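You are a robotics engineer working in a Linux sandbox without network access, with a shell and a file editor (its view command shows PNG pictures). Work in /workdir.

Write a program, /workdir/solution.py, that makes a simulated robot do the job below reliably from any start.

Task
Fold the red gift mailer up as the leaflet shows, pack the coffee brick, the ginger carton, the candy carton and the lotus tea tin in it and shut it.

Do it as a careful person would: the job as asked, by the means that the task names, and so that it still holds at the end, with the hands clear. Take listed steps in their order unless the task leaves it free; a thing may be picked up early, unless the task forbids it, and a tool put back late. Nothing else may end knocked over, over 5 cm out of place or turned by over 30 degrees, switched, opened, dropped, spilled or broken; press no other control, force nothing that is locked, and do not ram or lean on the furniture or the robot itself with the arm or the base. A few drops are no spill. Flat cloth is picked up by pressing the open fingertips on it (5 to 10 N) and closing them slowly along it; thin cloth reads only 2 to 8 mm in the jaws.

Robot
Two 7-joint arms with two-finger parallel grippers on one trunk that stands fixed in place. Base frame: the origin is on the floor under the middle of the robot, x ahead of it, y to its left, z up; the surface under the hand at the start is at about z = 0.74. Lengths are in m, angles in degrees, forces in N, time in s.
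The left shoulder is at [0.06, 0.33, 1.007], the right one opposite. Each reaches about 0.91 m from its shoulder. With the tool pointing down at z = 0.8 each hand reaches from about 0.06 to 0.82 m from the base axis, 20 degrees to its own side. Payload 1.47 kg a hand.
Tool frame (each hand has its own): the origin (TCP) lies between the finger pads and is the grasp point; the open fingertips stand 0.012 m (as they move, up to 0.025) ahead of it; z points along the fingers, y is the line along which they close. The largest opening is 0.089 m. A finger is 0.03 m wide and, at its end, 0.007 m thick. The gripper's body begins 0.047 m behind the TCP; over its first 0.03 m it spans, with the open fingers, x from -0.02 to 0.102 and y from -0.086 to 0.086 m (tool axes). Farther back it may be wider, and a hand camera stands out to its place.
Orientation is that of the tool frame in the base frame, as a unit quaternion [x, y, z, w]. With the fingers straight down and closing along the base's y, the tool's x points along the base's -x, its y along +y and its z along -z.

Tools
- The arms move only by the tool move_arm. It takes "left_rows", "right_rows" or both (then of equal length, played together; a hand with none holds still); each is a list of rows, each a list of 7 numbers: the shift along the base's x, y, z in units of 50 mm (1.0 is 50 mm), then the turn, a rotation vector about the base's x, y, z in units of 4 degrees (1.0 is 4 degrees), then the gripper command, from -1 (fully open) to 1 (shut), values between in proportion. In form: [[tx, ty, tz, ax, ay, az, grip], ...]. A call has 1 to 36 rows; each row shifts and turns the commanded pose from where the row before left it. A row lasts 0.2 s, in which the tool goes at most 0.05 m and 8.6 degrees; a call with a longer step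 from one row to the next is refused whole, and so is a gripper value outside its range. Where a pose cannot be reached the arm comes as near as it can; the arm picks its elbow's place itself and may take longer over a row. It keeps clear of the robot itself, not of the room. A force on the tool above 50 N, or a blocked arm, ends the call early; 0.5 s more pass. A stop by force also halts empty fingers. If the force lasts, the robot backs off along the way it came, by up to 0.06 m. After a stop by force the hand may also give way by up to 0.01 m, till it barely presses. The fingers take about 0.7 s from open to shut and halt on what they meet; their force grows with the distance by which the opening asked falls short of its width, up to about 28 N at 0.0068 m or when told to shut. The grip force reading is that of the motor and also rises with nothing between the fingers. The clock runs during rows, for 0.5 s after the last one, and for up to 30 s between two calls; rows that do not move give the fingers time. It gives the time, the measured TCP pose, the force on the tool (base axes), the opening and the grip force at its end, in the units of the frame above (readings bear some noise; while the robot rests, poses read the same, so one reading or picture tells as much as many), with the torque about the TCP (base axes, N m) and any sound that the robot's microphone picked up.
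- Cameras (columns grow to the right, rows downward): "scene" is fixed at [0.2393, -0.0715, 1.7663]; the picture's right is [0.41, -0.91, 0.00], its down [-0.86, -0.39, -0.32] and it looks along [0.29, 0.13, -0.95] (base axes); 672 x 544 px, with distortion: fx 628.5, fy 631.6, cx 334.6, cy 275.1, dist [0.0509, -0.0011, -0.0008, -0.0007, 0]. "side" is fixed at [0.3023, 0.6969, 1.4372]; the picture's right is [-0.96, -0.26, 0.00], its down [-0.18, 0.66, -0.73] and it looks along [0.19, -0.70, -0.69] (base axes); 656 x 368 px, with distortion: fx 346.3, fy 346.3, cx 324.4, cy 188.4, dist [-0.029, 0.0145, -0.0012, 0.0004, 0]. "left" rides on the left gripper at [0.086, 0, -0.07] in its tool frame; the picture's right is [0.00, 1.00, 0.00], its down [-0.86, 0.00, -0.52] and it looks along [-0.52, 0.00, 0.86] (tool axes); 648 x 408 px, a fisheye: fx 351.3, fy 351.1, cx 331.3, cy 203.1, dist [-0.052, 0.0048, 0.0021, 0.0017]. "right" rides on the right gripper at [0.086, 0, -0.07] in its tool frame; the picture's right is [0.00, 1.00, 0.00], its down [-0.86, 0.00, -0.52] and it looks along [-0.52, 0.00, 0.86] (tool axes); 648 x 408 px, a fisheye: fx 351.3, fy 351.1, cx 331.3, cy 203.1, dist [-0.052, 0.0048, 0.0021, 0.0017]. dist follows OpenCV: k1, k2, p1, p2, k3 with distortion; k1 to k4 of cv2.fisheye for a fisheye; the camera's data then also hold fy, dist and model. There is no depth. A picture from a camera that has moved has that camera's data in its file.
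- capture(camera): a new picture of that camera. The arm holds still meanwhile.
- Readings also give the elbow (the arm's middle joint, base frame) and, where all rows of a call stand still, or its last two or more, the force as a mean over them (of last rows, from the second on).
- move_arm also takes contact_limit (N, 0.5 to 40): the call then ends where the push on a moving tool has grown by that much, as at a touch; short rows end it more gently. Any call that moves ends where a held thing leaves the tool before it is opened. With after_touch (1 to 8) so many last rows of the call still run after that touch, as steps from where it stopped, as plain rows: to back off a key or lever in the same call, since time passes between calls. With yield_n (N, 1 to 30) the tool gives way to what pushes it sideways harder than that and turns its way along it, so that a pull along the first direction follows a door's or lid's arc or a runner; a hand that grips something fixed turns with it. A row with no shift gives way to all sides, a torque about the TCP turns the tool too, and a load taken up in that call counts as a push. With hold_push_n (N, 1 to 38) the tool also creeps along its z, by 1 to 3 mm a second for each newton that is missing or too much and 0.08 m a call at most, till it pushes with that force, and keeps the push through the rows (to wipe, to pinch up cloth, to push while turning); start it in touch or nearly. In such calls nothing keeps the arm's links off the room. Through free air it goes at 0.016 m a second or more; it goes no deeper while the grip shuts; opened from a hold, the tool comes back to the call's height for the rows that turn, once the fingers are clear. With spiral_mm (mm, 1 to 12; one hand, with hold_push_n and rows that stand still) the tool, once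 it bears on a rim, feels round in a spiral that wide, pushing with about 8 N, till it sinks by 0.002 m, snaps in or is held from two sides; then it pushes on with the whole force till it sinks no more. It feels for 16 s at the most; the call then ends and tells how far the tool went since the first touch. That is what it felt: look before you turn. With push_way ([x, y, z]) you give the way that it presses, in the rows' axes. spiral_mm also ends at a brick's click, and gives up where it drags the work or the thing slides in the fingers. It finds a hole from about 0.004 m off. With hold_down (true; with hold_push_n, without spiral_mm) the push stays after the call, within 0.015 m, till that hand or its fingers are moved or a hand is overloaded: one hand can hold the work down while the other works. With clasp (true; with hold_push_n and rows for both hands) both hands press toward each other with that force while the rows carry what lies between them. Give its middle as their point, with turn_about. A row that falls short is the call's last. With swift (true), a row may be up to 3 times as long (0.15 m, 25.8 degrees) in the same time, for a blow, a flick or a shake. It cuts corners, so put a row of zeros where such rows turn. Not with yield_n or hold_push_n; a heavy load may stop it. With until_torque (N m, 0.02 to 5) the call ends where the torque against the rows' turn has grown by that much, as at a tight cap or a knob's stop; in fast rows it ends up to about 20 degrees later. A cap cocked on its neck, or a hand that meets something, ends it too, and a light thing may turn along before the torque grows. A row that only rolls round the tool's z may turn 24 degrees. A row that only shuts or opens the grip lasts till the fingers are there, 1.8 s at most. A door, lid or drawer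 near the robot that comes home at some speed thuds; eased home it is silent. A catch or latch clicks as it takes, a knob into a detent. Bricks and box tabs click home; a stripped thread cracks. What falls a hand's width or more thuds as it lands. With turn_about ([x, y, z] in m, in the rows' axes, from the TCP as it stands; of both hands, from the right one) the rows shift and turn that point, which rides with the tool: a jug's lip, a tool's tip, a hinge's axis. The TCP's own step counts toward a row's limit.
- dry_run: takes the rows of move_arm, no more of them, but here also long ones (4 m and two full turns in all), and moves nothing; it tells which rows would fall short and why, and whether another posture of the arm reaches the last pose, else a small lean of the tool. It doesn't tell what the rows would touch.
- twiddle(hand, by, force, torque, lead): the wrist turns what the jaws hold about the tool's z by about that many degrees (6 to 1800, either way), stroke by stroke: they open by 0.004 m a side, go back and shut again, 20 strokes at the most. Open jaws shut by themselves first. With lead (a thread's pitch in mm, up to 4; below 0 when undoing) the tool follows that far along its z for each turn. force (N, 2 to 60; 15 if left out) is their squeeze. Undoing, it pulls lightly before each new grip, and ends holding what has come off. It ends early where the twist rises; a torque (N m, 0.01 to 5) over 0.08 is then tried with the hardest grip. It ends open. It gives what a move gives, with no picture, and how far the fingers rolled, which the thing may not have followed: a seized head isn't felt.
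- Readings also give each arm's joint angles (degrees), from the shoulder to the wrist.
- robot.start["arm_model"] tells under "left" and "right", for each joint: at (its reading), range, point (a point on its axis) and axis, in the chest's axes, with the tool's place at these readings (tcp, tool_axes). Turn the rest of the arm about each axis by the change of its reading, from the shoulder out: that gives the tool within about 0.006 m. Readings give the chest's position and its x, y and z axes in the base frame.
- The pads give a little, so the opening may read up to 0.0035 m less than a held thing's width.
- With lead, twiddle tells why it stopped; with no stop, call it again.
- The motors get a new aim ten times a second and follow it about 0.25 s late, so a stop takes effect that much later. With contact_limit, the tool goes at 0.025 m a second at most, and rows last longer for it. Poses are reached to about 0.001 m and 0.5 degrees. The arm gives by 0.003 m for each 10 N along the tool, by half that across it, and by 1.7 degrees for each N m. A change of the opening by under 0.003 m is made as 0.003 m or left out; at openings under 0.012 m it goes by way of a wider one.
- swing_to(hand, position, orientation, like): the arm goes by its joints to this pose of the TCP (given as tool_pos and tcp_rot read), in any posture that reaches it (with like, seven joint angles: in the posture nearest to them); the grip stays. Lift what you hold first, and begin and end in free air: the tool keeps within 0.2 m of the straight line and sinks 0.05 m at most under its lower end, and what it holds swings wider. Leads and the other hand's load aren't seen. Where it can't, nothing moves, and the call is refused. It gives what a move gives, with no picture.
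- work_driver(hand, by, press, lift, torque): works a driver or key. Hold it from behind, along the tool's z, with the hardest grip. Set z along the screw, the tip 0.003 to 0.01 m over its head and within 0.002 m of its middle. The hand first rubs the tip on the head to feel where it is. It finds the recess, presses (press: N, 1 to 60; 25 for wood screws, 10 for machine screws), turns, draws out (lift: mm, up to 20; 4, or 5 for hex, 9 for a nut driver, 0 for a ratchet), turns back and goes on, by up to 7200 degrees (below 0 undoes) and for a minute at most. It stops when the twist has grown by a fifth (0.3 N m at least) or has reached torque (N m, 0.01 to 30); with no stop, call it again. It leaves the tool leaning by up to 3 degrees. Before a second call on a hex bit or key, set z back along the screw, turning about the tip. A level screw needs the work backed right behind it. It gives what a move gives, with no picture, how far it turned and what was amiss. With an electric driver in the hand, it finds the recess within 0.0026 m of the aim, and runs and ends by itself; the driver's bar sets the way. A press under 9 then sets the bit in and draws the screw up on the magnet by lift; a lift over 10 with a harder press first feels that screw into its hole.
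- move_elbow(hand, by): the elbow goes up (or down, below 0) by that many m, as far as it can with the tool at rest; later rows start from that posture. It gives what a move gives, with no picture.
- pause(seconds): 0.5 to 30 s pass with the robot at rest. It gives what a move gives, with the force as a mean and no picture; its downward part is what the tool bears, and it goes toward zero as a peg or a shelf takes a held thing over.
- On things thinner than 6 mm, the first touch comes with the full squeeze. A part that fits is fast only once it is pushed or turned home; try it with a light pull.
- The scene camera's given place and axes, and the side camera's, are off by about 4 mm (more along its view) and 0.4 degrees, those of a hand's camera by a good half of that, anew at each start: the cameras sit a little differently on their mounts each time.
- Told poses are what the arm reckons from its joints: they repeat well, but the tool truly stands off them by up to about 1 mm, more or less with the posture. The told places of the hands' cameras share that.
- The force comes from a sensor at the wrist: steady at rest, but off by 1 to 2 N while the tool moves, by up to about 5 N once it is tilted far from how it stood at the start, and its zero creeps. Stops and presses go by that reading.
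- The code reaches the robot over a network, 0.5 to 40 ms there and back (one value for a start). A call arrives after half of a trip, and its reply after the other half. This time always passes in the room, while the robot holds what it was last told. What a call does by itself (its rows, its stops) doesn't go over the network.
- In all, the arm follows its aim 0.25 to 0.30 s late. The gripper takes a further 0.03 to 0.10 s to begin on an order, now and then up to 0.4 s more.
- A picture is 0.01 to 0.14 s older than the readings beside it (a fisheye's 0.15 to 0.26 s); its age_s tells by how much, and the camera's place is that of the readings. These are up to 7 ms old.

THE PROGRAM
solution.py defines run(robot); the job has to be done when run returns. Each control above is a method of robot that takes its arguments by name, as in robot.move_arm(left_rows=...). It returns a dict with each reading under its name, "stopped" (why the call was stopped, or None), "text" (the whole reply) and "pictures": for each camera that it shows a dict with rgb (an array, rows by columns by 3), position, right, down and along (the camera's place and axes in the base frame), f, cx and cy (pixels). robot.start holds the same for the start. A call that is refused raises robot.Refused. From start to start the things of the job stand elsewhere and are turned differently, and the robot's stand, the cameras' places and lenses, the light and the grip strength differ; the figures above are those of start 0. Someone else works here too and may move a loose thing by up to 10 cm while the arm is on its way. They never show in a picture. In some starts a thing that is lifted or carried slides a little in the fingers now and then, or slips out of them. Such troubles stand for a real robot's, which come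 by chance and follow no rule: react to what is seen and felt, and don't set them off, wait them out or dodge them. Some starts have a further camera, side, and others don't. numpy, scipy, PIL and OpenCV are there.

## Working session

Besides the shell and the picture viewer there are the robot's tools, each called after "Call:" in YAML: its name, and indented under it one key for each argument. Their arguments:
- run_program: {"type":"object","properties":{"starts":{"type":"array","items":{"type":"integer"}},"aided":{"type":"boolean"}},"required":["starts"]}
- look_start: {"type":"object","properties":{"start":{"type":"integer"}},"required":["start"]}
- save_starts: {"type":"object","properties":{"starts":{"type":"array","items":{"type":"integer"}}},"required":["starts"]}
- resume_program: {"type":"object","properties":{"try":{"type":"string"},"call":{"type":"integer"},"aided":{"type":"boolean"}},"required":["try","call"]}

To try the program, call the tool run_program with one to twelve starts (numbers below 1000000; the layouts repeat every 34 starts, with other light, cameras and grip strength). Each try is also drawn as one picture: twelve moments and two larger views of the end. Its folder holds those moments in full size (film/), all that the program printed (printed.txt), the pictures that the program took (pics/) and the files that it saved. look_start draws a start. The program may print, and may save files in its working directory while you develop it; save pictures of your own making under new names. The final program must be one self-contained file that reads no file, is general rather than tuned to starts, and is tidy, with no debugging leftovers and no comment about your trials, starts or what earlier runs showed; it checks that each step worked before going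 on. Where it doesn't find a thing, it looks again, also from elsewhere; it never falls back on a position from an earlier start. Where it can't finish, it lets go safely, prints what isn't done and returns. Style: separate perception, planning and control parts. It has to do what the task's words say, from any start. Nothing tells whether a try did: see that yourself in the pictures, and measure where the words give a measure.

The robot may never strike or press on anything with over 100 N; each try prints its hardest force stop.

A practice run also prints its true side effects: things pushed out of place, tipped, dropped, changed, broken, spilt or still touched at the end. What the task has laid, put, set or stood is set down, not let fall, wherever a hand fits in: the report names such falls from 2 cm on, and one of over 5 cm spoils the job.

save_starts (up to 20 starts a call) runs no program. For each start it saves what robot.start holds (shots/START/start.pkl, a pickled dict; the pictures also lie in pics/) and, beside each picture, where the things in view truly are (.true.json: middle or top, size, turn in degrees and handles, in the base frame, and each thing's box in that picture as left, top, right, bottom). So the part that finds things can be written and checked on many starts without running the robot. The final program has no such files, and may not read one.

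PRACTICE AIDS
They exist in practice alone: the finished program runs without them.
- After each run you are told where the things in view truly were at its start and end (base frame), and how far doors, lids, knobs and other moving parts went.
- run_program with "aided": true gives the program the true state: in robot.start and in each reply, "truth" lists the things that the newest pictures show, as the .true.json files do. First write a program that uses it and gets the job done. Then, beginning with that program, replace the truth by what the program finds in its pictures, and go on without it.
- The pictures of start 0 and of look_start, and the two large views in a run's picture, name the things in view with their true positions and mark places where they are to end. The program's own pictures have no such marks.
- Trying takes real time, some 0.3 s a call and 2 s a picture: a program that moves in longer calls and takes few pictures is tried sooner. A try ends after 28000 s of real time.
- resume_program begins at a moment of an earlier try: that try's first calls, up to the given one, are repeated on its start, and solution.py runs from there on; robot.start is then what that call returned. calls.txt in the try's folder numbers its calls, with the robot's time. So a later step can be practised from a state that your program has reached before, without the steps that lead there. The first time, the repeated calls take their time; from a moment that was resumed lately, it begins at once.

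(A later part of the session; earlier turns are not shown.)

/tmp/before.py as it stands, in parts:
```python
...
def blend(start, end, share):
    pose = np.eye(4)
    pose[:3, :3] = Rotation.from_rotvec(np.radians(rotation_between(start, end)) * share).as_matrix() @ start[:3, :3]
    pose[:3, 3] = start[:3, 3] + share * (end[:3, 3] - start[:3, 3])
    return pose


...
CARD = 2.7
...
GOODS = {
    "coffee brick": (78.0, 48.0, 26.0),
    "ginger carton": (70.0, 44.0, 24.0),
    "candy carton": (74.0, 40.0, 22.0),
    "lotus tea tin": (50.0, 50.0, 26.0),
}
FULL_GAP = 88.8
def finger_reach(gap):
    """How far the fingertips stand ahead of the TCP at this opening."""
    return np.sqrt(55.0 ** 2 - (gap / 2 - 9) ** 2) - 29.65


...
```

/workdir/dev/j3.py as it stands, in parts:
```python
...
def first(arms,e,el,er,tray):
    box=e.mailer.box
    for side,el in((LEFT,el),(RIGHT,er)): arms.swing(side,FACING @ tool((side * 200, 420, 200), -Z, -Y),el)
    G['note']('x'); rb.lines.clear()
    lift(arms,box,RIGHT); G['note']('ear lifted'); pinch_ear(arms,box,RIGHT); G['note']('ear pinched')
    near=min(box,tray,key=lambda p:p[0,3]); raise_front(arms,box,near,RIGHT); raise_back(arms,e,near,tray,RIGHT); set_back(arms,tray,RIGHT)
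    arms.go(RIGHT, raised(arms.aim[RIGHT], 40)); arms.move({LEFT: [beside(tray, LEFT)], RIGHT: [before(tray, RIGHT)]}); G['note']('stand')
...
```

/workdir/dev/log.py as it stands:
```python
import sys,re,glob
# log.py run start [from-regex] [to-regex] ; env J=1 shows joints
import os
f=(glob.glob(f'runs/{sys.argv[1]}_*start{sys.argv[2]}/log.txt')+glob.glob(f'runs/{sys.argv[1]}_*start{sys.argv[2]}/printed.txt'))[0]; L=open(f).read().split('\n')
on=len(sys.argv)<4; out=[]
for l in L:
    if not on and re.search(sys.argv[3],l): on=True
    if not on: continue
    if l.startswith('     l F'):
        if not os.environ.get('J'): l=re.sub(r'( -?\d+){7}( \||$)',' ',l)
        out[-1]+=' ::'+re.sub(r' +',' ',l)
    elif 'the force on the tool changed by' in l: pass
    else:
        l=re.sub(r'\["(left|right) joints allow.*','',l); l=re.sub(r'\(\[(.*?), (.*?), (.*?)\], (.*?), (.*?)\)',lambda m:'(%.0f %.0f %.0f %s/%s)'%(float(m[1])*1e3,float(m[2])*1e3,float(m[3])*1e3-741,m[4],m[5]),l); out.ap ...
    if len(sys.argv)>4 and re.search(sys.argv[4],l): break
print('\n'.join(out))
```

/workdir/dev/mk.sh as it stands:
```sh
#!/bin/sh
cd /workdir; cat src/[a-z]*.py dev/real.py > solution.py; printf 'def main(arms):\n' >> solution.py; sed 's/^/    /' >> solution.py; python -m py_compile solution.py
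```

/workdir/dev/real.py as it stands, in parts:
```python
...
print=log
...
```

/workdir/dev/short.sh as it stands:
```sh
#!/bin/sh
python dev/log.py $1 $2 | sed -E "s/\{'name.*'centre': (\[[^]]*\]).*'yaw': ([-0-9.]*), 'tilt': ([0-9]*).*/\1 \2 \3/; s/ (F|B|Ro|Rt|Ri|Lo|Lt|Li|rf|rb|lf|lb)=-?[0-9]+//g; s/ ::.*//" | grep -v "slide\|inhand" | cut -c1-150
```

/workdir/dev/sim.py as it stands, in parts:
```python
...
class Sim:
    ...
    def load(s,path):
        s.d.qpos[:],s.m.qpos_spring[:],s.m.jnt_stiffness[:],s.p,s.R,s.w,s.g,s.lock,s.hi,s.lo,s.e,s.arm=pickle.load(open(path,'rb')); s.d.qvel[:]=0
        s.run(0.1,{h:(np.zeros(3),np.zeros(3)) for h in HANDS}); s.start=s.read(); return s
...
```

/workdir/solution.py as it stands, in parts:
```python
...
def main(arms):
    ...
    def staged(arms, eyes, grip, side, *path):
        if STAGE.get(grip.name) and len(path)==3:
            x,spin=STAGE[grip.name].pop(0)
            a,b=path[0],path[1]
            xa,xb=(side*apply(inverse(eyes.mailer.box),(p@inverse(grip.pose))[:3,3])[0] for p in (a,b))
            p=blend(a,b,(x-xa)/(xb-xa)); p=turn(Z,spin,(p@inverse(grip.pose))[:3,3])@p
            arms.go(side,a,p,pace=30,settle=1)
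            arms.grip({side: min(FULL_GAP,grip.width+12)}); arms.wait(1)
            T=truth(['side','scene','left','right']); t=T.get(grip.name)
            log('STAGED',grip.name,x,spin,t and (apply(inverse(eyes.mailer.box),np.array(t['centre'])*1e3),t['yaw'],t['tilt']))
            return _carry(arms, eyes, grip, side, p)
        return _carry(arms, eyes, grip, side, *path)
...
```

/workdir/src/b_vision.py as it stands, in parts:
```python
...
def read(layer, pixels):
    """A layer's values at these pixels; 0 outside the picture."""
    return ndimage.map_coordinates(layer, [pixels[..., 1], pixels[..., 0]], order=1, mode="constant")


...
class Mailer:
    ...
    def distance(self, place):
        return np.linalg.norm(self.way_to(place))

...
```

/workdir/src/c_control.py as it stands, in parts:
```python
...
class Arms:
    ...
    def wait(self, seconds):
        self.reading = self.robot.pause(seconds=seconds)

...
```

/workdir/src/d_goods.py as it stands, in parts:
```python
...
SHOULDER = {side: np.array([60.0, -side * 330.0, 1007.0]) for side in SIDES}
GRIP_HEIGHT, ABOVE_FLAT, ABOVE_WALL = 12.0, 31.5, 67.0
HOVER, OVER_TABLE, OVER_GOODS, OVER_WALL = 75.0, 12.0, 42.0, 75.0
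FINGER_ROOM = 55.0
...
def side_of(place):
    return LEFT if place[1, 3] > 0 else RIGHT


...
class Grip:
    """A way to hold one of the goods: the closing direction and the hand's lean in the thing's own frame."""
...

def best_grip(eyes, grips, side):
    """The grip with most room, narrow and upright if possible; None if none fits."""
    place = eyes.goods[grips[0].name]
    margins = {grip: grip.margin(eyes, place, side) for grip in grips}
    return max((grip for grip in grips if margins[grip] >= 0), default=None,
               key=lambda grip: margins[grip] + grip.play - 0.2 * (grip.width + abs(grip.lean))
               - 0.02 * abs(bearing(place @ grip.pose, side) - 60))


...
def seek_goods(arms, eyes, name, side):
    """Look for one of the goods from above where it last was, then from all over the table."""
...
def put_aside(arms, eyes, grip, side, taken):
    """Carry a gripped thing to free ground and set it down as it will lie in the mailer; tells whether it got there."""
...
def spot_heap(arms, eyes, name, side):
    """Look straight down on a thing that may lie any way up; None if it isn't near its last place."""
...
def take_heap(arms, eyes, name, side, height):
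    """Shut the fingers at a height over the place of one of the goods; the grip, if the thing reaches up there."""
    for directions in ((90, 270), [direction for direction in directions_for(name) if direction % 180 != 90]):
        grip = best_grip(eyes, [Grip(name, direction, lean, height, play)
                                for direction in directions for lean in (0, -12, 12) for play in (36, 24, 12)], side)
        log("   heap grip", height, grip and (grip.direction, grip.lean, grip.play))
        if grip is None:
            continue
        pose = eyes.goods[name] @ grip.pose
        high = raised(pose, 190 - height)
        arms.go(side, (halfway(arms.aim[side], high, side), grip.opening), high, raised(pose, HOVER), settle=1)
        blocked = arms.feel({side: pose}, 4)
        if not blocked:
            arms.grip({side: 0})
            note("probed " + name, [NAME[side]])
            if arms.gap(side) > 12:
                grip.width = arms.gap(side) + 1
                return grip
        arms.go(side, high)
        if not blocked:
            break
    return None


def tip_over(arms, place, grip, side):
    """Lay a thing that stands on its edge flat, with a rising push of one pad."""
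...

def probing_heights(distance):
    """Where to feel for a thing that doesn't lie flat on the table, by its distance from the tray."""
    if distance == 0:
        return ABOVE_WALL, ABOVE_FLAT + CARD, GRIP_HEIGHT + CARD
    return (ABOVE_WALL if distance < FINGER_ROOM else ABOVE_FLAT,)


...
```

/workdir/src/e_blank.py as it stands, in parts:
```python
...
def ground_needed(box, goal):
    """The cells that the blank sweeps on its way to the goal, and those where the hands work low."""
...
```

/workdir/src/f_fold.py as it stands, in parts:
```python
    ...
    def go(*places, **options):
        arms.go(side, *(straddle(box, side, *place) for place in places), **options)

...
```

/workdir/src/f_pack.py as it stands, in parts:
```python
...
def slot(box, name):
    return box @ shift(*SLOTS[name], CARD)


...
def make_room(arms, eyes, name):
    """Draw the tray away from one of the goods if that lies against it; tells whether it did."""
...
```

```bash
cd /workdir; sh dev/short.sh 089 61 | grep -v "see mailer\|^\[tuck\|^\[wings\|^\[lid\|^\[presser\| packed \|grip .* None"
```

```text
 see coffee brick [671.6 305.6 89.8] err [ 1.6 0.6 -0.2] n 29 0.64 like 0.80
[gripped coffee brick] t 423.2 (536 0 0 -90.0/0)
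STAGED coffee brick 82 0 (array([ -1.8, -33.3, 16. ]), 92.0, 180)
The coffee brick slipped out of the fingers.
 heap coffee brick 1028 [497.7 2.4 775. ] [0.502, 0.003, 0.756] 92.0 180
 heap coffee brick 984 [497.8 2.4 775. ] [0.502, 0.003, 0.756] 92.0 180
 heap grip 67.0 (270, 0, 36)
[probed coffee brick] t 446.5 (535 0 0 -90.0/0) L=-9
 heap grip 34.2 (180, 0, 36)
[probed coffee brick] t 457.3 (536 1 0 -90.0/0) L=-9
 >> 458.3 stopped in row 3 (left hand): the held thing left the tool; the commanded pose is now the measured one
 heap grip 14.7 (180, 0, 36)
[probed coffee brick] t 467.7 (536 0 0 -90.0/0) L=-9
set down at [0.2 1.1 1.7] [0.2 0.1 0.4]
 heap coffee brick 964 [670.2 297.1 775. ] [0.67, 0.304, 0.753] -88.0 180
 heap coffee brick 912 [669.9 302.6 775. ] [0.67, 0.304, 0.753] -88.0 180
 heap grip 31.5 (270, 0, 36)
[probed coffee brick] t 493.1 (536 0 0 -90.0/0) L=-9
 see coffee brick [671. 304.7 -87.9] err [1. 0.7 0.1] n 50 1.00 like 1.00
 see coffee brick [670.5 304.8 -87.1] err [0.5 0.8 0.9] n 43 0.86 like 1.00
[gripped coffee brick] t 510.8 (536 0 0 -90.0/0) L=-9
STAGED coffee brick 45 0 (array([-46.1, -26.9, 16. ]), -91.0, 180)
The coffee brick slipped out of the fingers.
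 heap coffee brick 1192 [502.7 42.9 775. ] [0.509, 0.047, 0.756] -91.0 180
 heap coffee brick 1105 [502.2 47.6 775. ] [0.509, 0.047, 0.756] -91.0 180
 heap grip 67.0 (270, 0, 36)
[probed coffee brick] t 535.4 (536 0 0 -90.0/0) L=-9
KEPT s6 539.9
 see candy carton [ 729.9 -528. -43.2] err [ 0.9 -0. -0.2] n 34 0.74 like 0.96
[gripped candy carton] t 550.2 (536 0 0 -90.0/0) L=-9
STAGED candy carton 78 0 (array([ 71.2, -21. , 40. ]), 90.0, 57)
The candy carton slipped out of the fingers.
 heap candy carton 815 [513.7 -75.4 775. ] [0.514, -0.07, 0.78] 90.0 57
 heap candy carton 635 [514.2 -74.7 775. ] [0.514, -0.07, 0.78] 90.0 57
 heap grip 67.0 (90, 0, 36)
[probed candy carton] t 573.8 (536 0 0 -90.0/0) L=-9
set down at [0.1 0.5 2.3] [ 0.3 -0.1 0.5]
 heap candy carton 731 [ 574.8 -316.1 775. ] [0.575, -0.327, 0.751] 91.0 0
 heap candy carton 681 [ 575.4 -325.6 775. ] [0.575, -0.327, 0.751] 91.0 0
 heap grip 31.5 (90, 0, 36)
[probed candy carton] t 593.4 (536 0 0 -90.0/0) L=-9
 see candy carton [ 574.6 -327.1 -89.3] err [-0.4 -0.1 -0.3] n 35 0.76 like 1.00
 see candy carton [ 574.9 -326.8 -90.2] err [-0.1 0.2 -1.2] n 33 0.72 like 0.99
[gripped candy carton] t 610.0 (536 0 0 -90.0/0) L=-9
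set down at [ 0.8 -0.2 -0.4] [0.6 0.3 0.7]
[put candy carton] t 623.1 (535 -1 0 -91.0/0) L=-9
 inbox cof [-47.5 -26.8 16. ] 0/180 | can [ 45.3 -17.2 14. ] 0/0
KEPT s7 626.3
 see ginger carton [576.2 370.9 90.2] err [1.2 1.9 0.2] n 42 0.91 like 1.00
[gripped ginger carton] t 637.0 (535 -1 0 -91.0/0)
STAGED ginger carton 65 0 (array([-62.4, 4.4, 57. ]), 89.0, 30)
The ginger carton slipped out of the fingers.
 heap ginger carton 289 [542. 102.9 775. ] [0.54, 0.063, 0.797] 89.0 30
 heap ginger carton 679 [540.4 77.5 775. ] [0.54, 0.063, 0.797] 89.0 30
 heap grip 67.0 (180, 0, 36)
 >> 662.3 stopped in row 2 (left hand): the held thing left the tool; the commanded pose is now the measured one
[probed ginger carton] t 662.3 (535 0 0 -91.0/0) L=-9
KEPT s8 665.8
 see lotus tea tin [ 559.2 -421.2 -0. ] err [ 0.2 -0.2 0. ] n 35 0.95 like 0.45
[gripped lotus tea tin] t 675.7 (535 0 0 -91.0/0) L=-9
STAGED lotus tea tin 55 0 (array([29.9, 25.9, 28. ]), 84.0, 88)
The lotus tea tin slipped out of the fingers.
 heap lotus tea tin 286 [562.2 -28.1 775. ] [0.561, -0.029, 0.768] 84.0 88
 heap lotus tea tin 282 [559.7 -28.4 775. ] [0.561, -0.029, 0.768] 84.0 88
 heap grip 67.0 (180, -12, 36)
[probed lotus tea tin] t 701.2 (536 0 0 -90.0/0) L=-9
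 heap grip 34.2 (180, -12, 36)
KEPT s9 712.5
[guide off] t 792.3 (538 1 0 -91.0/0) L=73 T=102 rw=88 lw=88
KEPT s10 792.3
feel False [-0.2 -0.3 86.6]
[pressed] t 793.9 (538 1 0 -91.0/0) L=87 T=92 rw=89 lw=89
feel [ -0.3 -25.3 81.9]
[pressed front] t 801.9 (538 1 0 -91.0/0) L=91 T=89 rw=89 lw=89
[shut] t 818.3 None L=91 rw=89
 likeliest lid (90, 87, 84, 80, 70, 50) [ 0. -24.4 -72.9 -134.7 -288. -1000.4]
 likeliest tuck (90, 60, 30) [ 0. -197.6 -399.6]
KEPT s11 818.3
```

```bash
cd /workdir; python - <<'EOF'
def cut(path, start, end, new):
    s=open(path).read(); i=s.index(start); j=s.index(end,i) if end else len(s); open(path,'w').write(s[:i]+new+s[j:])
D='src/d_goods.py'
cut(D,'def probing_heights(',None,'''def probing_heights(mailer, name, place):
    """At which heights to feel for one of the goods that may be lying badly, the highest first."""
    if mailer.distance(place) > 0:
        return [ABOVE_WALL if mailer.distance(place) < FINGER_ROOM else ABOVE_FLAT]
    astray = np.linalg.norm((place - slot(mailer.box, name))[:2, 3]) > 5
    return [ABOVE_WALL, ABOVE_FLAT + CARD] + [GRIP_HEIGHT + CARD] * int(astray)


def recover(arms, eyes, name, side):
    """Find one of the goods that slipped or was moved and lay it flat on the table; in the tray it may have to stay."""
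    probed = None
    for _ in range(7):
        heap = spot_heap(arms, eyes, name, side)
        if heap is None:
            seek_goods(arms, eyes, name, side)
            side = side_of(eyes.goods[name])
            continue
        eyes.goods[name] = heap
        if probed is not None and np.linalg.norm((heap - probed)[:3, 3]) < 5:
            return
        grips = (take_heap(arms, eyes, name, side, height) for height in probing_heights(eyes.mailer, name, heap))
        grip, probed = next(filter(None, grips), None), None
        if grip:
            on_edge = grip.width < GOODS[name][2] + 8
            if put_aside(arms, eyes, grip, side, ground_needed(eyes.mailer.box, eyes.mailer.box)) and on_edge:
                tip_over(arms, eyes.goods[name], grip, side)
        elif eyes.mailer.distance(heap) == 0:
            probed = heap
        elif not make_room(arms, eyes, name):
            return seek_goods(arms, eyes, name, side)
''')
s=open('dev/stage_carry.txt').read()
s=s.replace("""        arms.go(side,a,p,pace=30,settle=1)
        arms.grip({side: min(FULL_GAP,grip.width+12)}); arms.wait(1)
""","""        q=blend(a,b,min(1,(x-30-xa)/(xb-xa)))
        arms.go(side,a,p,(q,min(FULL_GAP,grip.width+12)),pace=30); arms.wait(1); p=q
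""")
open('dev/stage_moving.txt','w').write(s)
EOF
grep -n " 457.1 " runs/065_start55/calls.txt; python -c "
import pickle; d=pickle.load(open('/workdir/runs/065_start55/s4.pkl','rb')); print({k:v[:2,3].round() for k,v in d['goods'].items()})"
(echo "restore('065_start55/s4'); STAGE={'coffee brick':[(110,0),(70,0)],'candy carton':[(125,0),(95,0)],'ginger carton':[(95,0),(30,0)],'lotus tea tin':[(110,0),(60,0)]}"; cat dev/stage_moving.txt; echo "job(5,11)") | sh dev/mk.sh
```

```text
393:393 457.1 s swing_to
394:394 457.1 s capture
{'coffee brick': array([573., 305.]), 'ginger carton': array([693., 304.]), 'candy carton': array([ 494., -415.]), 'lotus tea tin': array([ 720., -350.])}
```

Call:
resume_program:
  try: "065_start55"
  call: 394
  aided: true

```text
start 55: the program ran to its end; ended at 1357 s after 674 calls; force stops 0; side effects: tet coffee was dropped, not set down; tet ginger was dropped, not set down; coffee brick was let fall 6 cm into its place; ginger carton was let fall 7 cm into its place; picture: runs/090_start55/film.png
truly, at the start (base frame, m): red gift mailer middle [0.407, -0.114, 0.741], turned -84.0 degrees; coffee brick middle [0.576, 0.189, 0.753], turned -169.0 degrees; red gift mailer inside top [0.411, -0.114, 0.743], turned -84.0 degrees; ginger carton middle [0.682, 0.158, 0.752], turned -165.0 degrees; candy carton middle [0.494, -0.417, 0.751], turned 68.0 degrees; lotus tea tin middle [0.721, -0.353, 0.753], turned -41.0 degrees; red gift mailer right inner wall middle [0.427, -0.311, 0.741], turned to 0.0 degrees (shut 90.0, open 0.0); red gift mailer right wall top middle [0.424, -0.279, 0.741], turned to 0.0 degrees (shut 90.0, open 0.0); red gift mailer right outer wall middle [0.42, -0.247, 0.741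], turned to -0.0 degrees (shut 90.0, open 0.0); red gift mailer right back ear middle [0.508, -0.231, 0.741], turned to 0.0 degrees (shut 90.0, open 0.0); red gift mailer right front ear middle [0.331, -0.249, 0.741], turned to -0.0 degrees (shut 90.0, open 0.0); red gift mailer right lid wing middle [0.597, -0.209, 0.741], turned to 0.0 degrees (shut 90.0, open 0.0); red gift mailer back wall middle [0.496, -0.105, 0.741], turned to -0.0 degrees (shut 90.0, open 0.0); red gift mailer front wall middle [0.317, -0.123, 0.741], turned to 0.0 degrees (shut 90.0, open 0.0); red gift mailer lid middle [0.584, -0.096, 0.741], turned to -0.0 degrees (shut 90.0, open 0.0)
truly, at the end (base frame, m): red gift mailer middle [0.536, 0.001, 0.741], turned -90.0 degrees; ginger carton middle [0.552, 0.025, 0.755], turned -91.0 degrees; candy carton middle [0.514, -0.057, 0.774], turned -87.0 degrees; red gift mailer right wall top middle [0.537, -0.099, 0.801], turned to 89.5 degrees (shut 90.0, open 0.0); red gift mailer left wall top middle [0.536, 0.101, 0.8], turned to 92.8 degrees (shut 90.0, open 0.0); red gift mailer right lid wing middle [0.533, -0.092, 0.79], turned to 87.7 degrees (shut 90.0, open 0.0); red gift mailer left lid wing middle [0.533, 0.094, 0.79], turned to 88.6 degrees (shut 90.0, open 0.0); red gift mailer right outer wall middle [0.537, -0.102, 0.771], turned to 89.6 degrees (shut 90.0, open 0.0); red gift mailer left outer wall middle [0.536, 0.105, 0.771], turned to 89.5 degrees (shut 90.0, open 0.0); red gift mailer right inner wall middle [0.537, -0.096, 0.772], turned to 91.0 degrees (shut 90.0, open 0.0); red gift mailer left inner wall middle [0.536, 0.098, 0.771], turned to 86.5 degrees (shut 90.0, open 0.0); red gift mailer lid middle [0.538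, 0.001, 0.811], turned to 79.0 degrees (shut 90.0, open 0.0); red gift mailer tuck flap middle [0.479, 0.001, 0.796], turned to 98.2 degrees (shut 90.0, open 0.0); red gift mailer front wall middle [0.475, 0.001, 0.771], turned to 89.5 degrees (shut 90.0, open 0.0); red gift mailer back wall middle [0.596, 0.001, 0.771], turned to 90.5 degrees (shut 90.0, open 0.0)
truly, parts that move: red gift mailer right inner wall turns from 90 (shut) to 0 (open) degrees: 0 at the start, 0 to 107 on the way, 91 at the end; red gift mailer right wall top turns from 90 (shut) to 0 (open) degrees: 0 at the start, 0 to 95.7 on the way, 89.5 at the end; red gift mailer right outer wall turns from 90 (shut) to 0 (open) degrees: -0 at the start, -0 to 90.5 on the way, 89.6 at the end; red gift mailer right back ear turns from 90 (shut) to 0 (open) degrees: 0 at the start, -3.2 to 151.8 on the way, 89.5 at the end; red gift mailer right front ear turns from 90 (shut) to 0 (open) degrees: -0 at the start, -30.6 to 155.8 on the way, 89.5 at the end; red gift mailer right lid wing turns from 90 (shut) to 0 (open) degrees: 0 at the start, -0.2 to 91.7 on the way, 87.7 at the end; red gift mailer back wall turns from 90 (shut) to 0 (open) degrees: -0 at the start, -0.7 to 105.6 on the way, 90.5 at the end; red gift mailer front wall turns from 90 (shut) to 0 (open) degrees: 0 at the start, 0 to 139.6 on the way, 89.5 at the end
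NOT DONE press the lid shut
```

```bash
cd /workdir; sh dev/short.sh 090 55 | grep -v "see mailer\|^\[tuck\|^\[wings\|^\[lid\|^\[presser\| packed \|grip .* None\| see \|^\[gripped"
```

```text
STAGED coffee brick 110 0 (array([-128.1, -31.2, 39. ]), 90.0, 90)
The coffee brick slipped out of the fingers.
 heap coffee brick 613 [503.3 151.6 775. ] [0.504, 0.13, 0.779] 90.0 90
 heap coffee brick 537 [503.3 128.6 775. ] [0.504, 0.13, 0.779] 90.0 90
 heap grip 67.0 (90, 0, 36)
[probed coffee brick] t 491.9 (536 1 0 -90.0/0) L=-8
 >> 493.4 stopped in row 4 (left hand): the held thing left the tool; the commanded pose is now the measured one
The coffee brick slipped out of the fingers.
 heap coffee brick 562 [498.6 141.5 775. ] [0.502, 0.128, 0.779] -96.0 90
 heap coffee brick 528 [501.9 130.1 775. ] [0.502, 0.128, 0.779] -96.0 90
 heap grip 67.0 (90, 0, 36)
[probed coffee brick] t 510.1 (536 1 0 -90.0/0) L=-8
set down at [-0.1 -1.2 1. ] [ 0.2 0. -0.3]
 heap coffee brick 1042 [519.7 296.8 775. ] [0.517, 0.304, 0.753] -180.0 180
 heap coffee brick 931 [516. 304.2 775. ] [0.517, 0.304, 0.753] -180.0 180
 heap grip 31.5 (90, 0, 36)
[probed coffee brick] t 539.5 (536 1 0 -90.0/0)
STAGED coffee brick 70 0 (array([ 5.8, -29. , 16. ]), -89.0, 0)
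The coffee brick slipped out of the fingers.
 heap coffee brick 1093 [499.4 -4.5 775. ] [0.506, -0.004, 0.756] -89.0 0
 heap coffee brick 1042 [500. -2.5 775. ] [0.506, -0.004, 0.756] -89.0 0
 heap grip 67.0 (270, 0, 36)
[probed coffee brick] t 578.4 (536 1 0 -90.0/0) L=-8
 heap grip 34.2 (180, 0, 36)
[probed coffee brick] t 589.1 (537 -14 0 -90.0/0) L=-8
 >> 590.1 stopped in row 2 (left hand): the held thing left the tool; the commanded pose is now the measured one
 heap grip 14.7 (180, 0, 36)
 heap coffee brick 1063 [500.2 -34.8 775. ] [0.506, -0.033, 0.756] -89.0 0
 heap coffee brick 1023 [499.7 -31.3 775. ] [0.506, -0.033, 0.756] -89.0 0
 heap grip 67.0 (270, 0, 36)
[probed coffee brick] t 611.6 (537 -14 0 -90.0/0) L=-8
 heap grip 34.2 (180, 0, 36)
[probed coffee brick] t 622.3 (540 -46 0 -90.0/0) L=-8
 >> 623.4 stopped in row 3 (left hand): the held thing left the tool; the commanded pose is now the measured one
 heap grip 14.7 (180, 0, 36)
 heap coffee brick 1063 [503. -66. 775.] [0.508, -0.065, 0.756] -89.0 0
 heap coffee brick 1008 [502.5 -62.9 775. ] [0.508, -0.065, 0.756] -89.0 0
 heap grip 67.0 (270, 0, 36)
[probed coffee brick] t 644.9 (540 -46 0 -90.0/0) L=-8
 heap coffee brick 1078 [501.7 -68.1 775. ] [0.508, -0.065, 0.756] -89.0 0
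 heap coffee brick 1050 [503. -63.7 775. ] [0.508, -0.065, 0.756] -89.0 0
KEPT s6 652.3
STAGED candy carton 125 0 (array([183. , -40.3, 11. ]), -96.0, 180)
The candy carton slipped out of the fingers.
 heap candy carton 683 [ 498.5 -216.7 775. ] [0.498, -0.228, 0.751] -96.0 180
 heap candy carton 681 [ 497.3 -223.9 775. ] [0.498, -0.228, 0.751] -96.0 180
 heap grip 31.5 (90, 0, 36)
[probed candy carton] t 684.5 (540 -46 0 -90.0/0) L=-8
STAGED candy carton 95 0 (array([ 81.1, -27.5, 58. ]), -89.0, 129)
The candy carton slipped out of the fingers.
 heap candy carton 1021 [ 510. -140.6 775. ] [0.511, -0.126, 0.798] -89.0 129
 heap candy carton 804 [ 510.8 -130.2 775. ] [0.511, -0.126, 0.798] -89.0 129
 heap grip 67.0 (90, 0, 36)
[probed candy carton] t 722.8 (540 -46 0 -90.0/0) L=-8
set down at [-0.2 0.5 23.4] [-0.4 -0.2 0.9]
 heap candy carton 713 [ 575.2 -358.7 775. ] [0.576, -0.369, 0.751] -90.0 180
 heap candy carton 663 [ 575.2 -365.6 775. ] [0.576, -0.369, 0.751] -90.0 180
 heap grip 31.5 (90, 0, 36)
[probed candy carton] t 743.8 (540 -46 0 -90.0/0) L=-8
set down at [ -0. -0.4 -26.2] [-0.7 -0.4 1.2]
set down at [ -3.7 0.4 -26.4] [-0.3 0. 1.1]
set down at [ -1.1 4.1 -26.4] [-0.7 -0.6 1.4]
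set down at [ 0.6 -3.6 -26.3] [-0.6 -0.1 0.9]
set down at [ 4.3 -0.8 -26.1] [-0.1 -0.2 0.7]
set down at [ 0.5 -0. -26.1] [-0.7 0.1 1.2]
[put candy carton] t 785.5 (540 -46 0 -90.0/0) L=-8
 inbox cof [ 18. -31. 16.] 1/0 | can [ 46. -18. 40.] 0/180
KEPT s7 788.9
 >> 804.9 stopped in row 7 (left hand): the held thing left the tool; the commanded pose is now the measured one
STAGED ginger carton 95 0 (array([-208.2, -31. , 12. ]), -90.0, 0)
The ginger carton slipped out of the fingers.
 heap ginger carton 277 [516.7 125.8 775. ] [0.508, 0.163, 0.752] -90.0 0
 heap ginger carton 707 [507.9 161.1 775. ] [0.508, 0.163, 0.752] -90.0 0
 heap grip 31.5 (270, 0, 36)
[probed ginger carton] t 824.4 (540 -46 0 -90.0/0) L=-8
STAGED ginger carton 30 0 (array([-23.1, 17.4, 15. ]), -89.0, 0)
The ginger carton slipped out of the fingers.
 heap ginger carton 771 [556. -26.9 775. ] [0.557, -0.022, 0.755] -89.0 0
 heap ginger carton 745 [556.7 -21.5 775. ] [0.557, -0.022, 0.755] -89.0 0
 heap grip 67.0 (180, -12, 36)
[probed ginger carton] t 866.1 (540 -46 0 -90.0/0) L=-8
 heap grip 34.2 (180, -12, 36)
 heap ginger carton 782 [556.7 -25.9 775. ] [0.557, -0.022, 0.755] -89.0 0
 heap ginger carton 734 [555.5 -21.3 775. ] [0.557, -0.022, 0.755] -89.0 0
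KEPT s8 883.1
STAGED lotus tea tin 110 0 (array([202.2, -4.9, 25. ]), 1.0, 88)
The lotus tea tin slipped out of the fingers.
 heap lotus tea tin 530 [ 534.2 -235.9 775. ] [0.534, -0.247, 0.765] 1.0 88
 heap lotus tea tin 296 [ 533.4 -247.9 775. ] [0.534, -0.247, 0.765] 1.0 88
 heap grip 31.5 (90, 0, 36)
[probed lotus tea tin] t 919.3 (540 -46 0 -90.0/0) L=-8
set down at [-0.1 -1.7 -2.1] [-0.3 -0.3 0.6]
 heap lotus tea tin 510 [ 572.4 -371.6 775. ] [0.573, -0.382, 0.753] 153.0 180
 heap lotus tea tin 447 [ 572.3 -379.2 775. ] [0.573, -0.382, 0.753] 153.0 180
 heap grip 31.5 (90, 0, 36)
[probed lotus tea tin] t 948.5 (540 -46 0 -90.0/0) L=-8
STAGED lotus tea tin 60 0 (array([45.2, 25.1, 28. ]), -86.0, 88)
The lotus tea tin slipped out of the fingers.
 heap lotus tea tin 317 [564.4 -86.5 775. ] [0.564, -0.09, 0.768] -86.0 88
 heap lotus tea tin 306 [563.6 -89.4 775. ] [0.564, -0.09, 0.768] -86.0 88
 heap grip 67.0 (180, -12, 36)
[probed lotus tea tin] t 990.7 (540 -46 0 -90.0/0) L=-8
 heap grip 34.2 (180, -12, 12)
[probed lotus tea tin] t 1000.2 (540 -46 0 -90.0/0) L=-8
set down at [-1. 0. 3.7] [ 0. -0.2 1. ]
 heap lotus tea tin 321 [ 571.7 -343.9 775. ] [0.572, -0.35, 0.765] 92.0 88
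 heap lotus tea tin 301 [ 571. -348.7 775. ] [0.572, -0.35, 0.765] 92.0 88
 heap grip 31.5 (90, 0, 36)
[probed lotus tea tin] t 1026.0 (540 -46 0 -90.0/0) L=-8
set down at [ 0.8 -0.7 -0.2] [-0.4 -0.1 0.9]
 heap lotus tea tin 508 [ 574.3 -372.1 775. ] [0.575, -0.383, 0.753] -63.0 180
 heap lotus tea tin 439 [ 574. -380.8 775. ] [0.575, -0.383, 0.753] -63.0 180
 heap grip 31.5 (90, 0, 36)
[probed lotus tea tin] t 1053.9 (540 -46 0 -90.0/0) L=-8
set down at [ -6. -0.1 -23.3] [-0.4 0.3 1.1]
set down at [ -4.8 -3.6 -23.4] [-0.5 0. 0.7]
set down at [ -8.9 -0.6 -22.8] [-0.2 0. 1.1]
set down at [ -0.8 -0.4 -24.3] [-0.2 -0.3 1. ]
set down at [ -4.7 4.5 -23.5] [-0.2 0. 1.2]
set down at [ -5.2 -0.1 -23.4] [-0.4 0.1 1.1]
[put lotus tea tin] t 1098.3 (540 -46 0 -90.0/0) L=-8
 inbox cof [ 18. -31. 16.] 1/0 | gin [-24. 17. 15.] 1/0 | can [ 48. -19. 40.] -1/180 | lot [-49. 30. 40.] 87/180
KEPT s9 1101.6
[shifted] t 1121.9 (535 0 0 -90.0/0) L=-8
 inbox cof [ 13. -32. 16.] 2/0 | gin [-24. 17. 15.] 1/0 | can [ 57. -19. 40.] 2/124 | lot [-49. 30. 40.] 87/180
[guide off] t 1203.8 (537 1 0 -90.0/0) L=72 T=102 rw=88 lw=88
KEPT s10 1203.8
feel True [-1.3 1.8 98.3]
[pressed] t 1205.6 (537 1 0 -90.0/0) L=78 T=99 rw=88 lw=89
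 miss right 1206.7 [ 2. -1.6 -2. ] F 1.0 
feel [ -0.7 -23. 103.1]
[pressed front] t 1212.8 (537 1 0 -90.0/0) L=78 T=99 rw=88 lw=89
[shut] t 1225.9 (537 1 0 -90.0/0) L=78 T=99 rw=88 lw=89
 likeliest lid (90, 87, 84, 80, 70, 50) [ 0. 30.6 66.6 67.8 -45.3 -711.6]
Trouble: the lid is not down
[trouble] t 1225.9 (537 1 0 -90.0/0) L=78 T=99 rw=88 lw=89
feel True [-1. 4.9 97.5]
[pressed] t 1245.2 (536 1 0 -90.0/0) L=78 T=99 rw=88 lw=89
feel [ -0.4 -21.9 102.6]
[pressed front] t 1252.6 (536 1 0 -90.0/0) L=78 T=99 rw=88 lw=89
[shut] t 1268.7 (536 1 0 -90.0/0) L=78 T=99 rw=88 lw=89
 likeliest lid (90, 87, 84, 80, 70, 50) [ 0. 8.2 43.1 85.1 -25.6 -691.9]
Trouble: the lid is not down
[trouble] t 1268.7 (536 1 0 -90.0/0) L=78 T=99 rw=88 lw=89
feel True [-0.7 3.4 97.8]
[pressed] t 1286.9 (536 1 0 -90.0/0) L=79 T=98 rw=88 lw=89
feel [ -0.8 -22.8 102.9]
[pressed front] t 1294.2 (536 1 0 -90.0/0) L=79 T=98 rw=88 lw=89
[shut] t 1310.6 (536 1 0 -90.0/0) L=79 T=98 rw=88 lw=89
 likeliest lid (90, 87, 84, 80, 70, 50) [ 0. 7. 42.6 89.9 -6.7 -691.8]
Trouble: the lid is not down
[trouble] t 1310.6 (536 1 0 -90.0/0) L=79 T=98 rw=88 lw=89
feel True [-0.5 3.6 98. ]
[pressed] t 1329.6 (536 1 0 -90.0/0) L=79 T=98 rw=88 lw=89
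feel [ -1.1 -22.6 102.9]
[pressed front] t 1336.9 (536 1 0 -90.0/0) L=79 T=98 rw=88 lw=89
[shut] t 1352.2 (536 1 0 -90.0/0) L=79 T=98 rw=88 lw=89
 likeliest lid (90, 87, 84, 80, 70, 50) [ 0. 8. 46.2 83.6 -21.6 -696.4]
Trouble: the lid is not down
[trouble] t 1352.2 (536 1 0 -90.0/0) L=79 T=98 rw=88 lw=89
NOT DONE press the lid shut
```

```bash
cd /workdir; python - <<'EOF'
def sub(path, old, new):
    s=open(path).read(); assert s.count(old)==1,(path,old,s.count(old)); open(path,'w').write(s.replace(old,new))
D='src/d_goods.py'
sub(D,'12.0, 31.5, 67.0','12.0, 30.0, 65.0')
sub(D,'''def best_grip(''','''def probing_grips(name, directions, height):
    """Grips in which the fingertips stay above a height all the way shut."""
    def spare(direction, lean):
        return finger_reach(18) - finger_reach(Grip(name, direction, lean).width) + abs(lean) / 4

    return [Grip(name, direction, lean, height + spare(direction, lean), play)
            for direction in directions for lean in (0, -12, 12) for play in (36, 24, 12)]


def best_grip(''')
sub(D,'''        grip = best_grip(eyes, [Grip(name, direction, lean, height, play)
                                for direction in directions for lean in (0, -12, 12) for play in (36, 24, 12)], side)
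''','''        grip = best_grip(eyes, probing_grips(name, directions, height), side)
''')
sub(D,'[GRIP_HEIGHT + CARD] * int(astray)','[GRIP_HEIGHT - CARD] * int(astray)')
EOF
python -c "
import numpy as np
print([(g,round(float(np.sqrt(55**2-(g/2-9)**2)-29.65),1)) for g in (0,18,24,40,44,48,50,70,74,78,88.8)])"
(echo "restore('065_start55/s4'); STAGE={'coffee brick':[(70,0)],'candy carton':[(70,0)],'ginger carton':[(30,0)],'lotus tea tin':[(40,0)]}"; cat dev/stage_moving.txt; echo "job(5,11)") | sh dev/mk.sh
```

```text
[(0, 24.6), (18, 25.4), (24, 25.3), (40, 24.2), (44, 23.8), (48, 23.3), (50, 23.0), (70, 18.8), (74, 17.7), (78, 16.4), (88.8, 12.4)]
```

Call:
resume_program:
  try: "065_start55"
  call: 394
  aided: true

```text
start 55: the program ran to its end; ended at 835 s after 301 calls; force stops 0; side effects: tet ginger was dropped, not set down; tet tea was dropped, not set down; ginger carton was let fall 5 cm into its place; lotus tea tin was let fall 6 cm into its place; picture: runs/091_start55/film.png
truly, at the start (base frame, m): red gift mailer middle [0.407, -0.114, 0.741], turned -84.0 degrees; coffee brick middle [0.576, 0.189, 0.753], turned -169.0 degrees; red gift mailer inside top [0.411, -0.114, 0.743], turned -84.0 degrees; ginger carton middle [0.682, 0.158, 0.752], turned -165.0 degrees; candy carton middle [0.494, -0.417, 0.751], turned 68.0 degrees; lotus tea tin middle [0.721, -0.353, 0.753], turned -41.0 degrees; red gift mailer right inner wall middle [0.427, -0.311, 0.741], turned to 0.0 degrees (shut 90.0, open 0.0); red gift mailer right wall top middle [0.424, -0.279, 0.741], turned to 0.0 degrees (shut 90.0, open 0.0); red gift mailer right outer wall middle [0.42, -0.247, 0.741], turned to -0.0 degrees (shut 90.0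, open 0.0); red gift mailer right back ear middle [0.508, -0.231, 0.741], turned to 0.0 degrees (shut 90.0, open 0.0); red gift mailer right front ear middle [0.331, -0.249, 0.741], turned to -0.0 degrees (shut 90.0, open 0.0); red gift mailer right lid wing middle [0.597, -0.209, 0.741], turned to 0.0 degrees (shut 90.0, open 0.0); red gift mailer back wall middle [0.496, -0.105, 0.741], turned to -0.0 degrees (shut 90.0, open 0.0); red gift mailer front wall middle [0.317, -0.123, 0.741], turned to 0.0 degrees (shut 90.0, open 0.0); red gift mailer lid middle [0.584, -0.096, 0.741], turned to -0.0 degrees (shut 90.0, open 0.0)
truly, at the end (base frame, m): red gift mailer right wall top middle [0.538, -0.099, 0.8], turned to 90.7 degrees (shut 90.0, open 0.0); red gift mailer left wall top middle [0.535, 0.102, 0.8], turned to 92.9 degrees (shut 90.0, open 0.0); red gift mailer right outer wall middle [0.538, -0.102, 0.771], turned to 89.5 degrees (shut 90.0, open 0.0); red gift mailer left outer wall middle [0.535, 0.105, 0.771], turned to 89.5 degrees (shut 90.0, open 0.0); red gift mailer right lid wing middle [0.538, -0.091, 0.776], turned to 88.9 degrees (shut 90.0, open 0.0); red gift mailer left lid wing middle [0.535, 0.094, 0.776], turned to 88.9 degrees (shut 90.0, open 0.0); red gift mailer right inner wall middle [0.538, -0.095, 0.771], turned to 88.6 degrees (shut 90.0, open 0.0); red gift mailer left inner wall middle [0.535, 0.098, 0.771], turned to 86.5 degrees (shut 90.0, open 0.0); red gift mailer lid middle [0.537, 0.002, 0.798], turned to 91.0 degrees (shut 90.0, open 0.0); red gift mailer front wall middle [0.476, 0.001, 0.771], turned to 89.2 degrees (shut 90.0, open 0.0); red gift mailer tuck flap middle [0.479, 0.001, 0.77], turned to 88.6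 degrees (shut 90.0, open 0.0); red gift mailer back wall middle [0.596, 0.002, 0.771], turned to 91.2 degrees (shut 90.0, open 0.0)
truly, parts that move: red gift mailer right inner wall turns from 90 (shut) to 0 (open) degrees: 0 at the start, 0 to 88.6 on the way, 88.6 at the end; red gift mailer right wall top turns from 90 (shut) to 0 (open) degrees: 0 at the start, 0 to 90.8 on the way, 90.7 at the end; red gift mailer right outer wall turns from 90 (shut) to 0 (open) degrees: -0 at the start, -0 to 89.5 on the way, 89.5 at the end; red gift mailer right back ear turns from 90 (shut) to 0 (open) degrees: 0 at the start, 0 to 89.5 on the way, 89.5 at the end; red gift mailer right front ear turns from 90 (shut) to 0 (open) degrees: -0 at the start, -0 to 89.5 on the way, 89.5 at the end; red gift mailer right lid wing turns from 90 (shut) to 0 (open) degrees: 0 at the start, -0.1 to 91.8 on the way, 88.9 at the end; red gift mailer back wall turns from 90 (shut) to 0 (open) degrees: -0 at the start, -0 to 91.3 on the way, 91.2 at the end; red gift mailer front wall turns from 90 (shut) to 0 (open) degrees: 0 at the start, 0 to 89.5 on the way, 89.2 at the end
done
```

```bash
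cd /workdir; r=$(ls runs | tail -1); echo $r; sh dev/short.sh ${r%%_*} 55 | grep -v "see mailer\|^\[tuck\|^\[wings\|^\[lid\|^\[presser\| packed \|grip .* None\| see \|^\[gripped" | head -90
```

```text
091_start55
STAGED coffee brick 70 0 (array([-65.1, -30. , 42. ]), -91.0, 53)
The coffee brick slipped out of the fingers.
 heap coffee brick 1374 [501.2 78.9 775. ] [0.505, 0.067, 0.782] -91.0 53
 heap coffee brick 1128 [501.1 79.2 775. ] [0.505, 0.067, 0.782] -91.0 53
 heap grip 65.0 (270, 0, 36)
[probed coffee brick] t 490.4 (534 2 0 -90.0/0) L=-8
 >> 493.7 stopped in row 14 (left hand): the held thing left the tool; the commanded pose is now the measured one
The coffee brick slipped out of the fingers.
 heap coffee brick 798 [522.7 298.5 775. ] [0.515, 0.309, 0.753] -91.0 0
 heap coffee brick 918 [514.5 307.5 775. ] [0.515, 0.309, 0.753] -91.0 0
 heap grip 30.0 (270, 0, 36)
[probed coffee brick] t 507.8 (534 2 0 -90.0/0)
set down at [-0.8 -0.2 -3.2] [ 0.1 -0.3 -0.1]
[put coffee brick] t 538.2 (534 2 0 -90.0/0) L=-8
 inbox cof [-34. -26. 16.] 0/0
KEPT s6 542.2
STAGED candy carton 70 0 (array([ 67.2, -20.7, 39. ]), 90.0, 54)
The candy carton slipped out of the fingers.
 heap candy carton 857 [511.5 -69.5 775. ] [0.513, -0.065, 0.779] 90.0 54
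 heap candy carton 663 [512.3 -68.9 775. ] [0.513, -0.065, 0.779] 90.0 54
 heap grip 65.0 (90, 0, 36)
[probed candy carton] t 575.0 (534 2 0 -90.0/0) L=-8
set down at [ 0. -0.2 1.9] [-0.4 0.3 0.8]
 heap candy carton 722 [ 573.6 -315.5 775. ] [0.574, -0.327, 0.751] 89.0 0
 heap candy carton 678 [ 573.4 -324.8 775. ] [0.574, -0.327, 0.751] 89.0 0
 heap grip 30.0 (90, 0, 36)
[probed candy carton] t 594.9 (534 2 0 -90.0/0) L=-8
set down at [ 0.4 0.8 -1.2] [-0.1 0.5 0.6]
[put candy carton] t 625.2 (534 2 0 -90.0/0) L=-8
 inbox cof [-34. -26. 16.] 0/0 | can [ 49. -17. 14.] 0/0
KEPT s7 628.6
STAGED ginger carton 30 0 (array([-23.4, 47.7, 25. ]), -90.0, 90)
The ginger carton slipped out of the fingers.
 heap ginger carton 534 [580.3 29.3 775. ] [0.581, 0.026, 0.765] -90.0 90
 heap ginger carton 420 [579.3 29.3 775. ] [0.581, 0.026, 0.765] -90.0 90
 heap ginger carton 489 [579.3 28.8 775. ] [0.581, 0.026, 0.765] -90.0 90
 heap ginger carton 421 [580.4 29.7 775. ] [0.581, 0.026, 0.765] -90.0 90
KEPT s8 663.7
 >> 676.3 stopped in row 7 (right hand): the held thing left the tool; the commanded pose is now the measured one
The lotus tea tin slipped out of the fingers.
 heap lotus tea tin 492 [ 620.6 -325.6 775. ] [0.622, -0.335, 0.753] -30.0 0
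 heap lotus tea tin 453 [ 621.8 -332.6 775. ] [0.622, -0.335, 0.753] -30.0 0
 heap grip 30.0 (90, 0, 36)
[probed lotus tea tin] t 690.6 (534 2 0 -90.0/0)
STAGED lotus tea tin 40 0 (array([42.7, 43.5, 28. ]), 88.0, 88)
The lotus tea tin slipped out of the fingers.
 heap lotus tea tin 283 [577.7 -37.7 775. ] [0.577, -0.04, 0.768] 88.0 88
 heap lotus tea tin 276 [576.8 -38.6 775. ] [0.577, -0.04, 0.768] 88.0 88
 heap lotus tea tin 277 [577.2 -38.4 775. ] [0.577, -0.04, 0.768] 88.0 88
 heap lotus tea tin 276 [576.2 -37.4 775. ] [0.577, -0.04, 0.768] 88.0 88
KEPT s9 731.1
[guide off] t 810.8 (537 2 0 -89.0/0) L=72 T=102 rw=88 lw=88
KEPT s10 810.8
feel False [-1. -0.2 87.5]
[pressed] t 812.4 (537 2 0 -89.0/0) L=87 T=93 rw=89 lw=89
feel [ -0.6 -25.8 82. ]
[pressed front] t 819.8 (537 2 0 -89.0/0) L=91 T=89 rw=89 lw=89
[shut] t 834.4 None L=91 T=89 rw=89 lw=89
 likeliest lid (90, 87, 84, 80, 70, 50) [ 0. -22.8 -74.9 -141. -283.4 -839.7]
 likeliest tuck (90, 60, 30) [ 0. -278.6 -550.7]
KEPT s11 834.4
```

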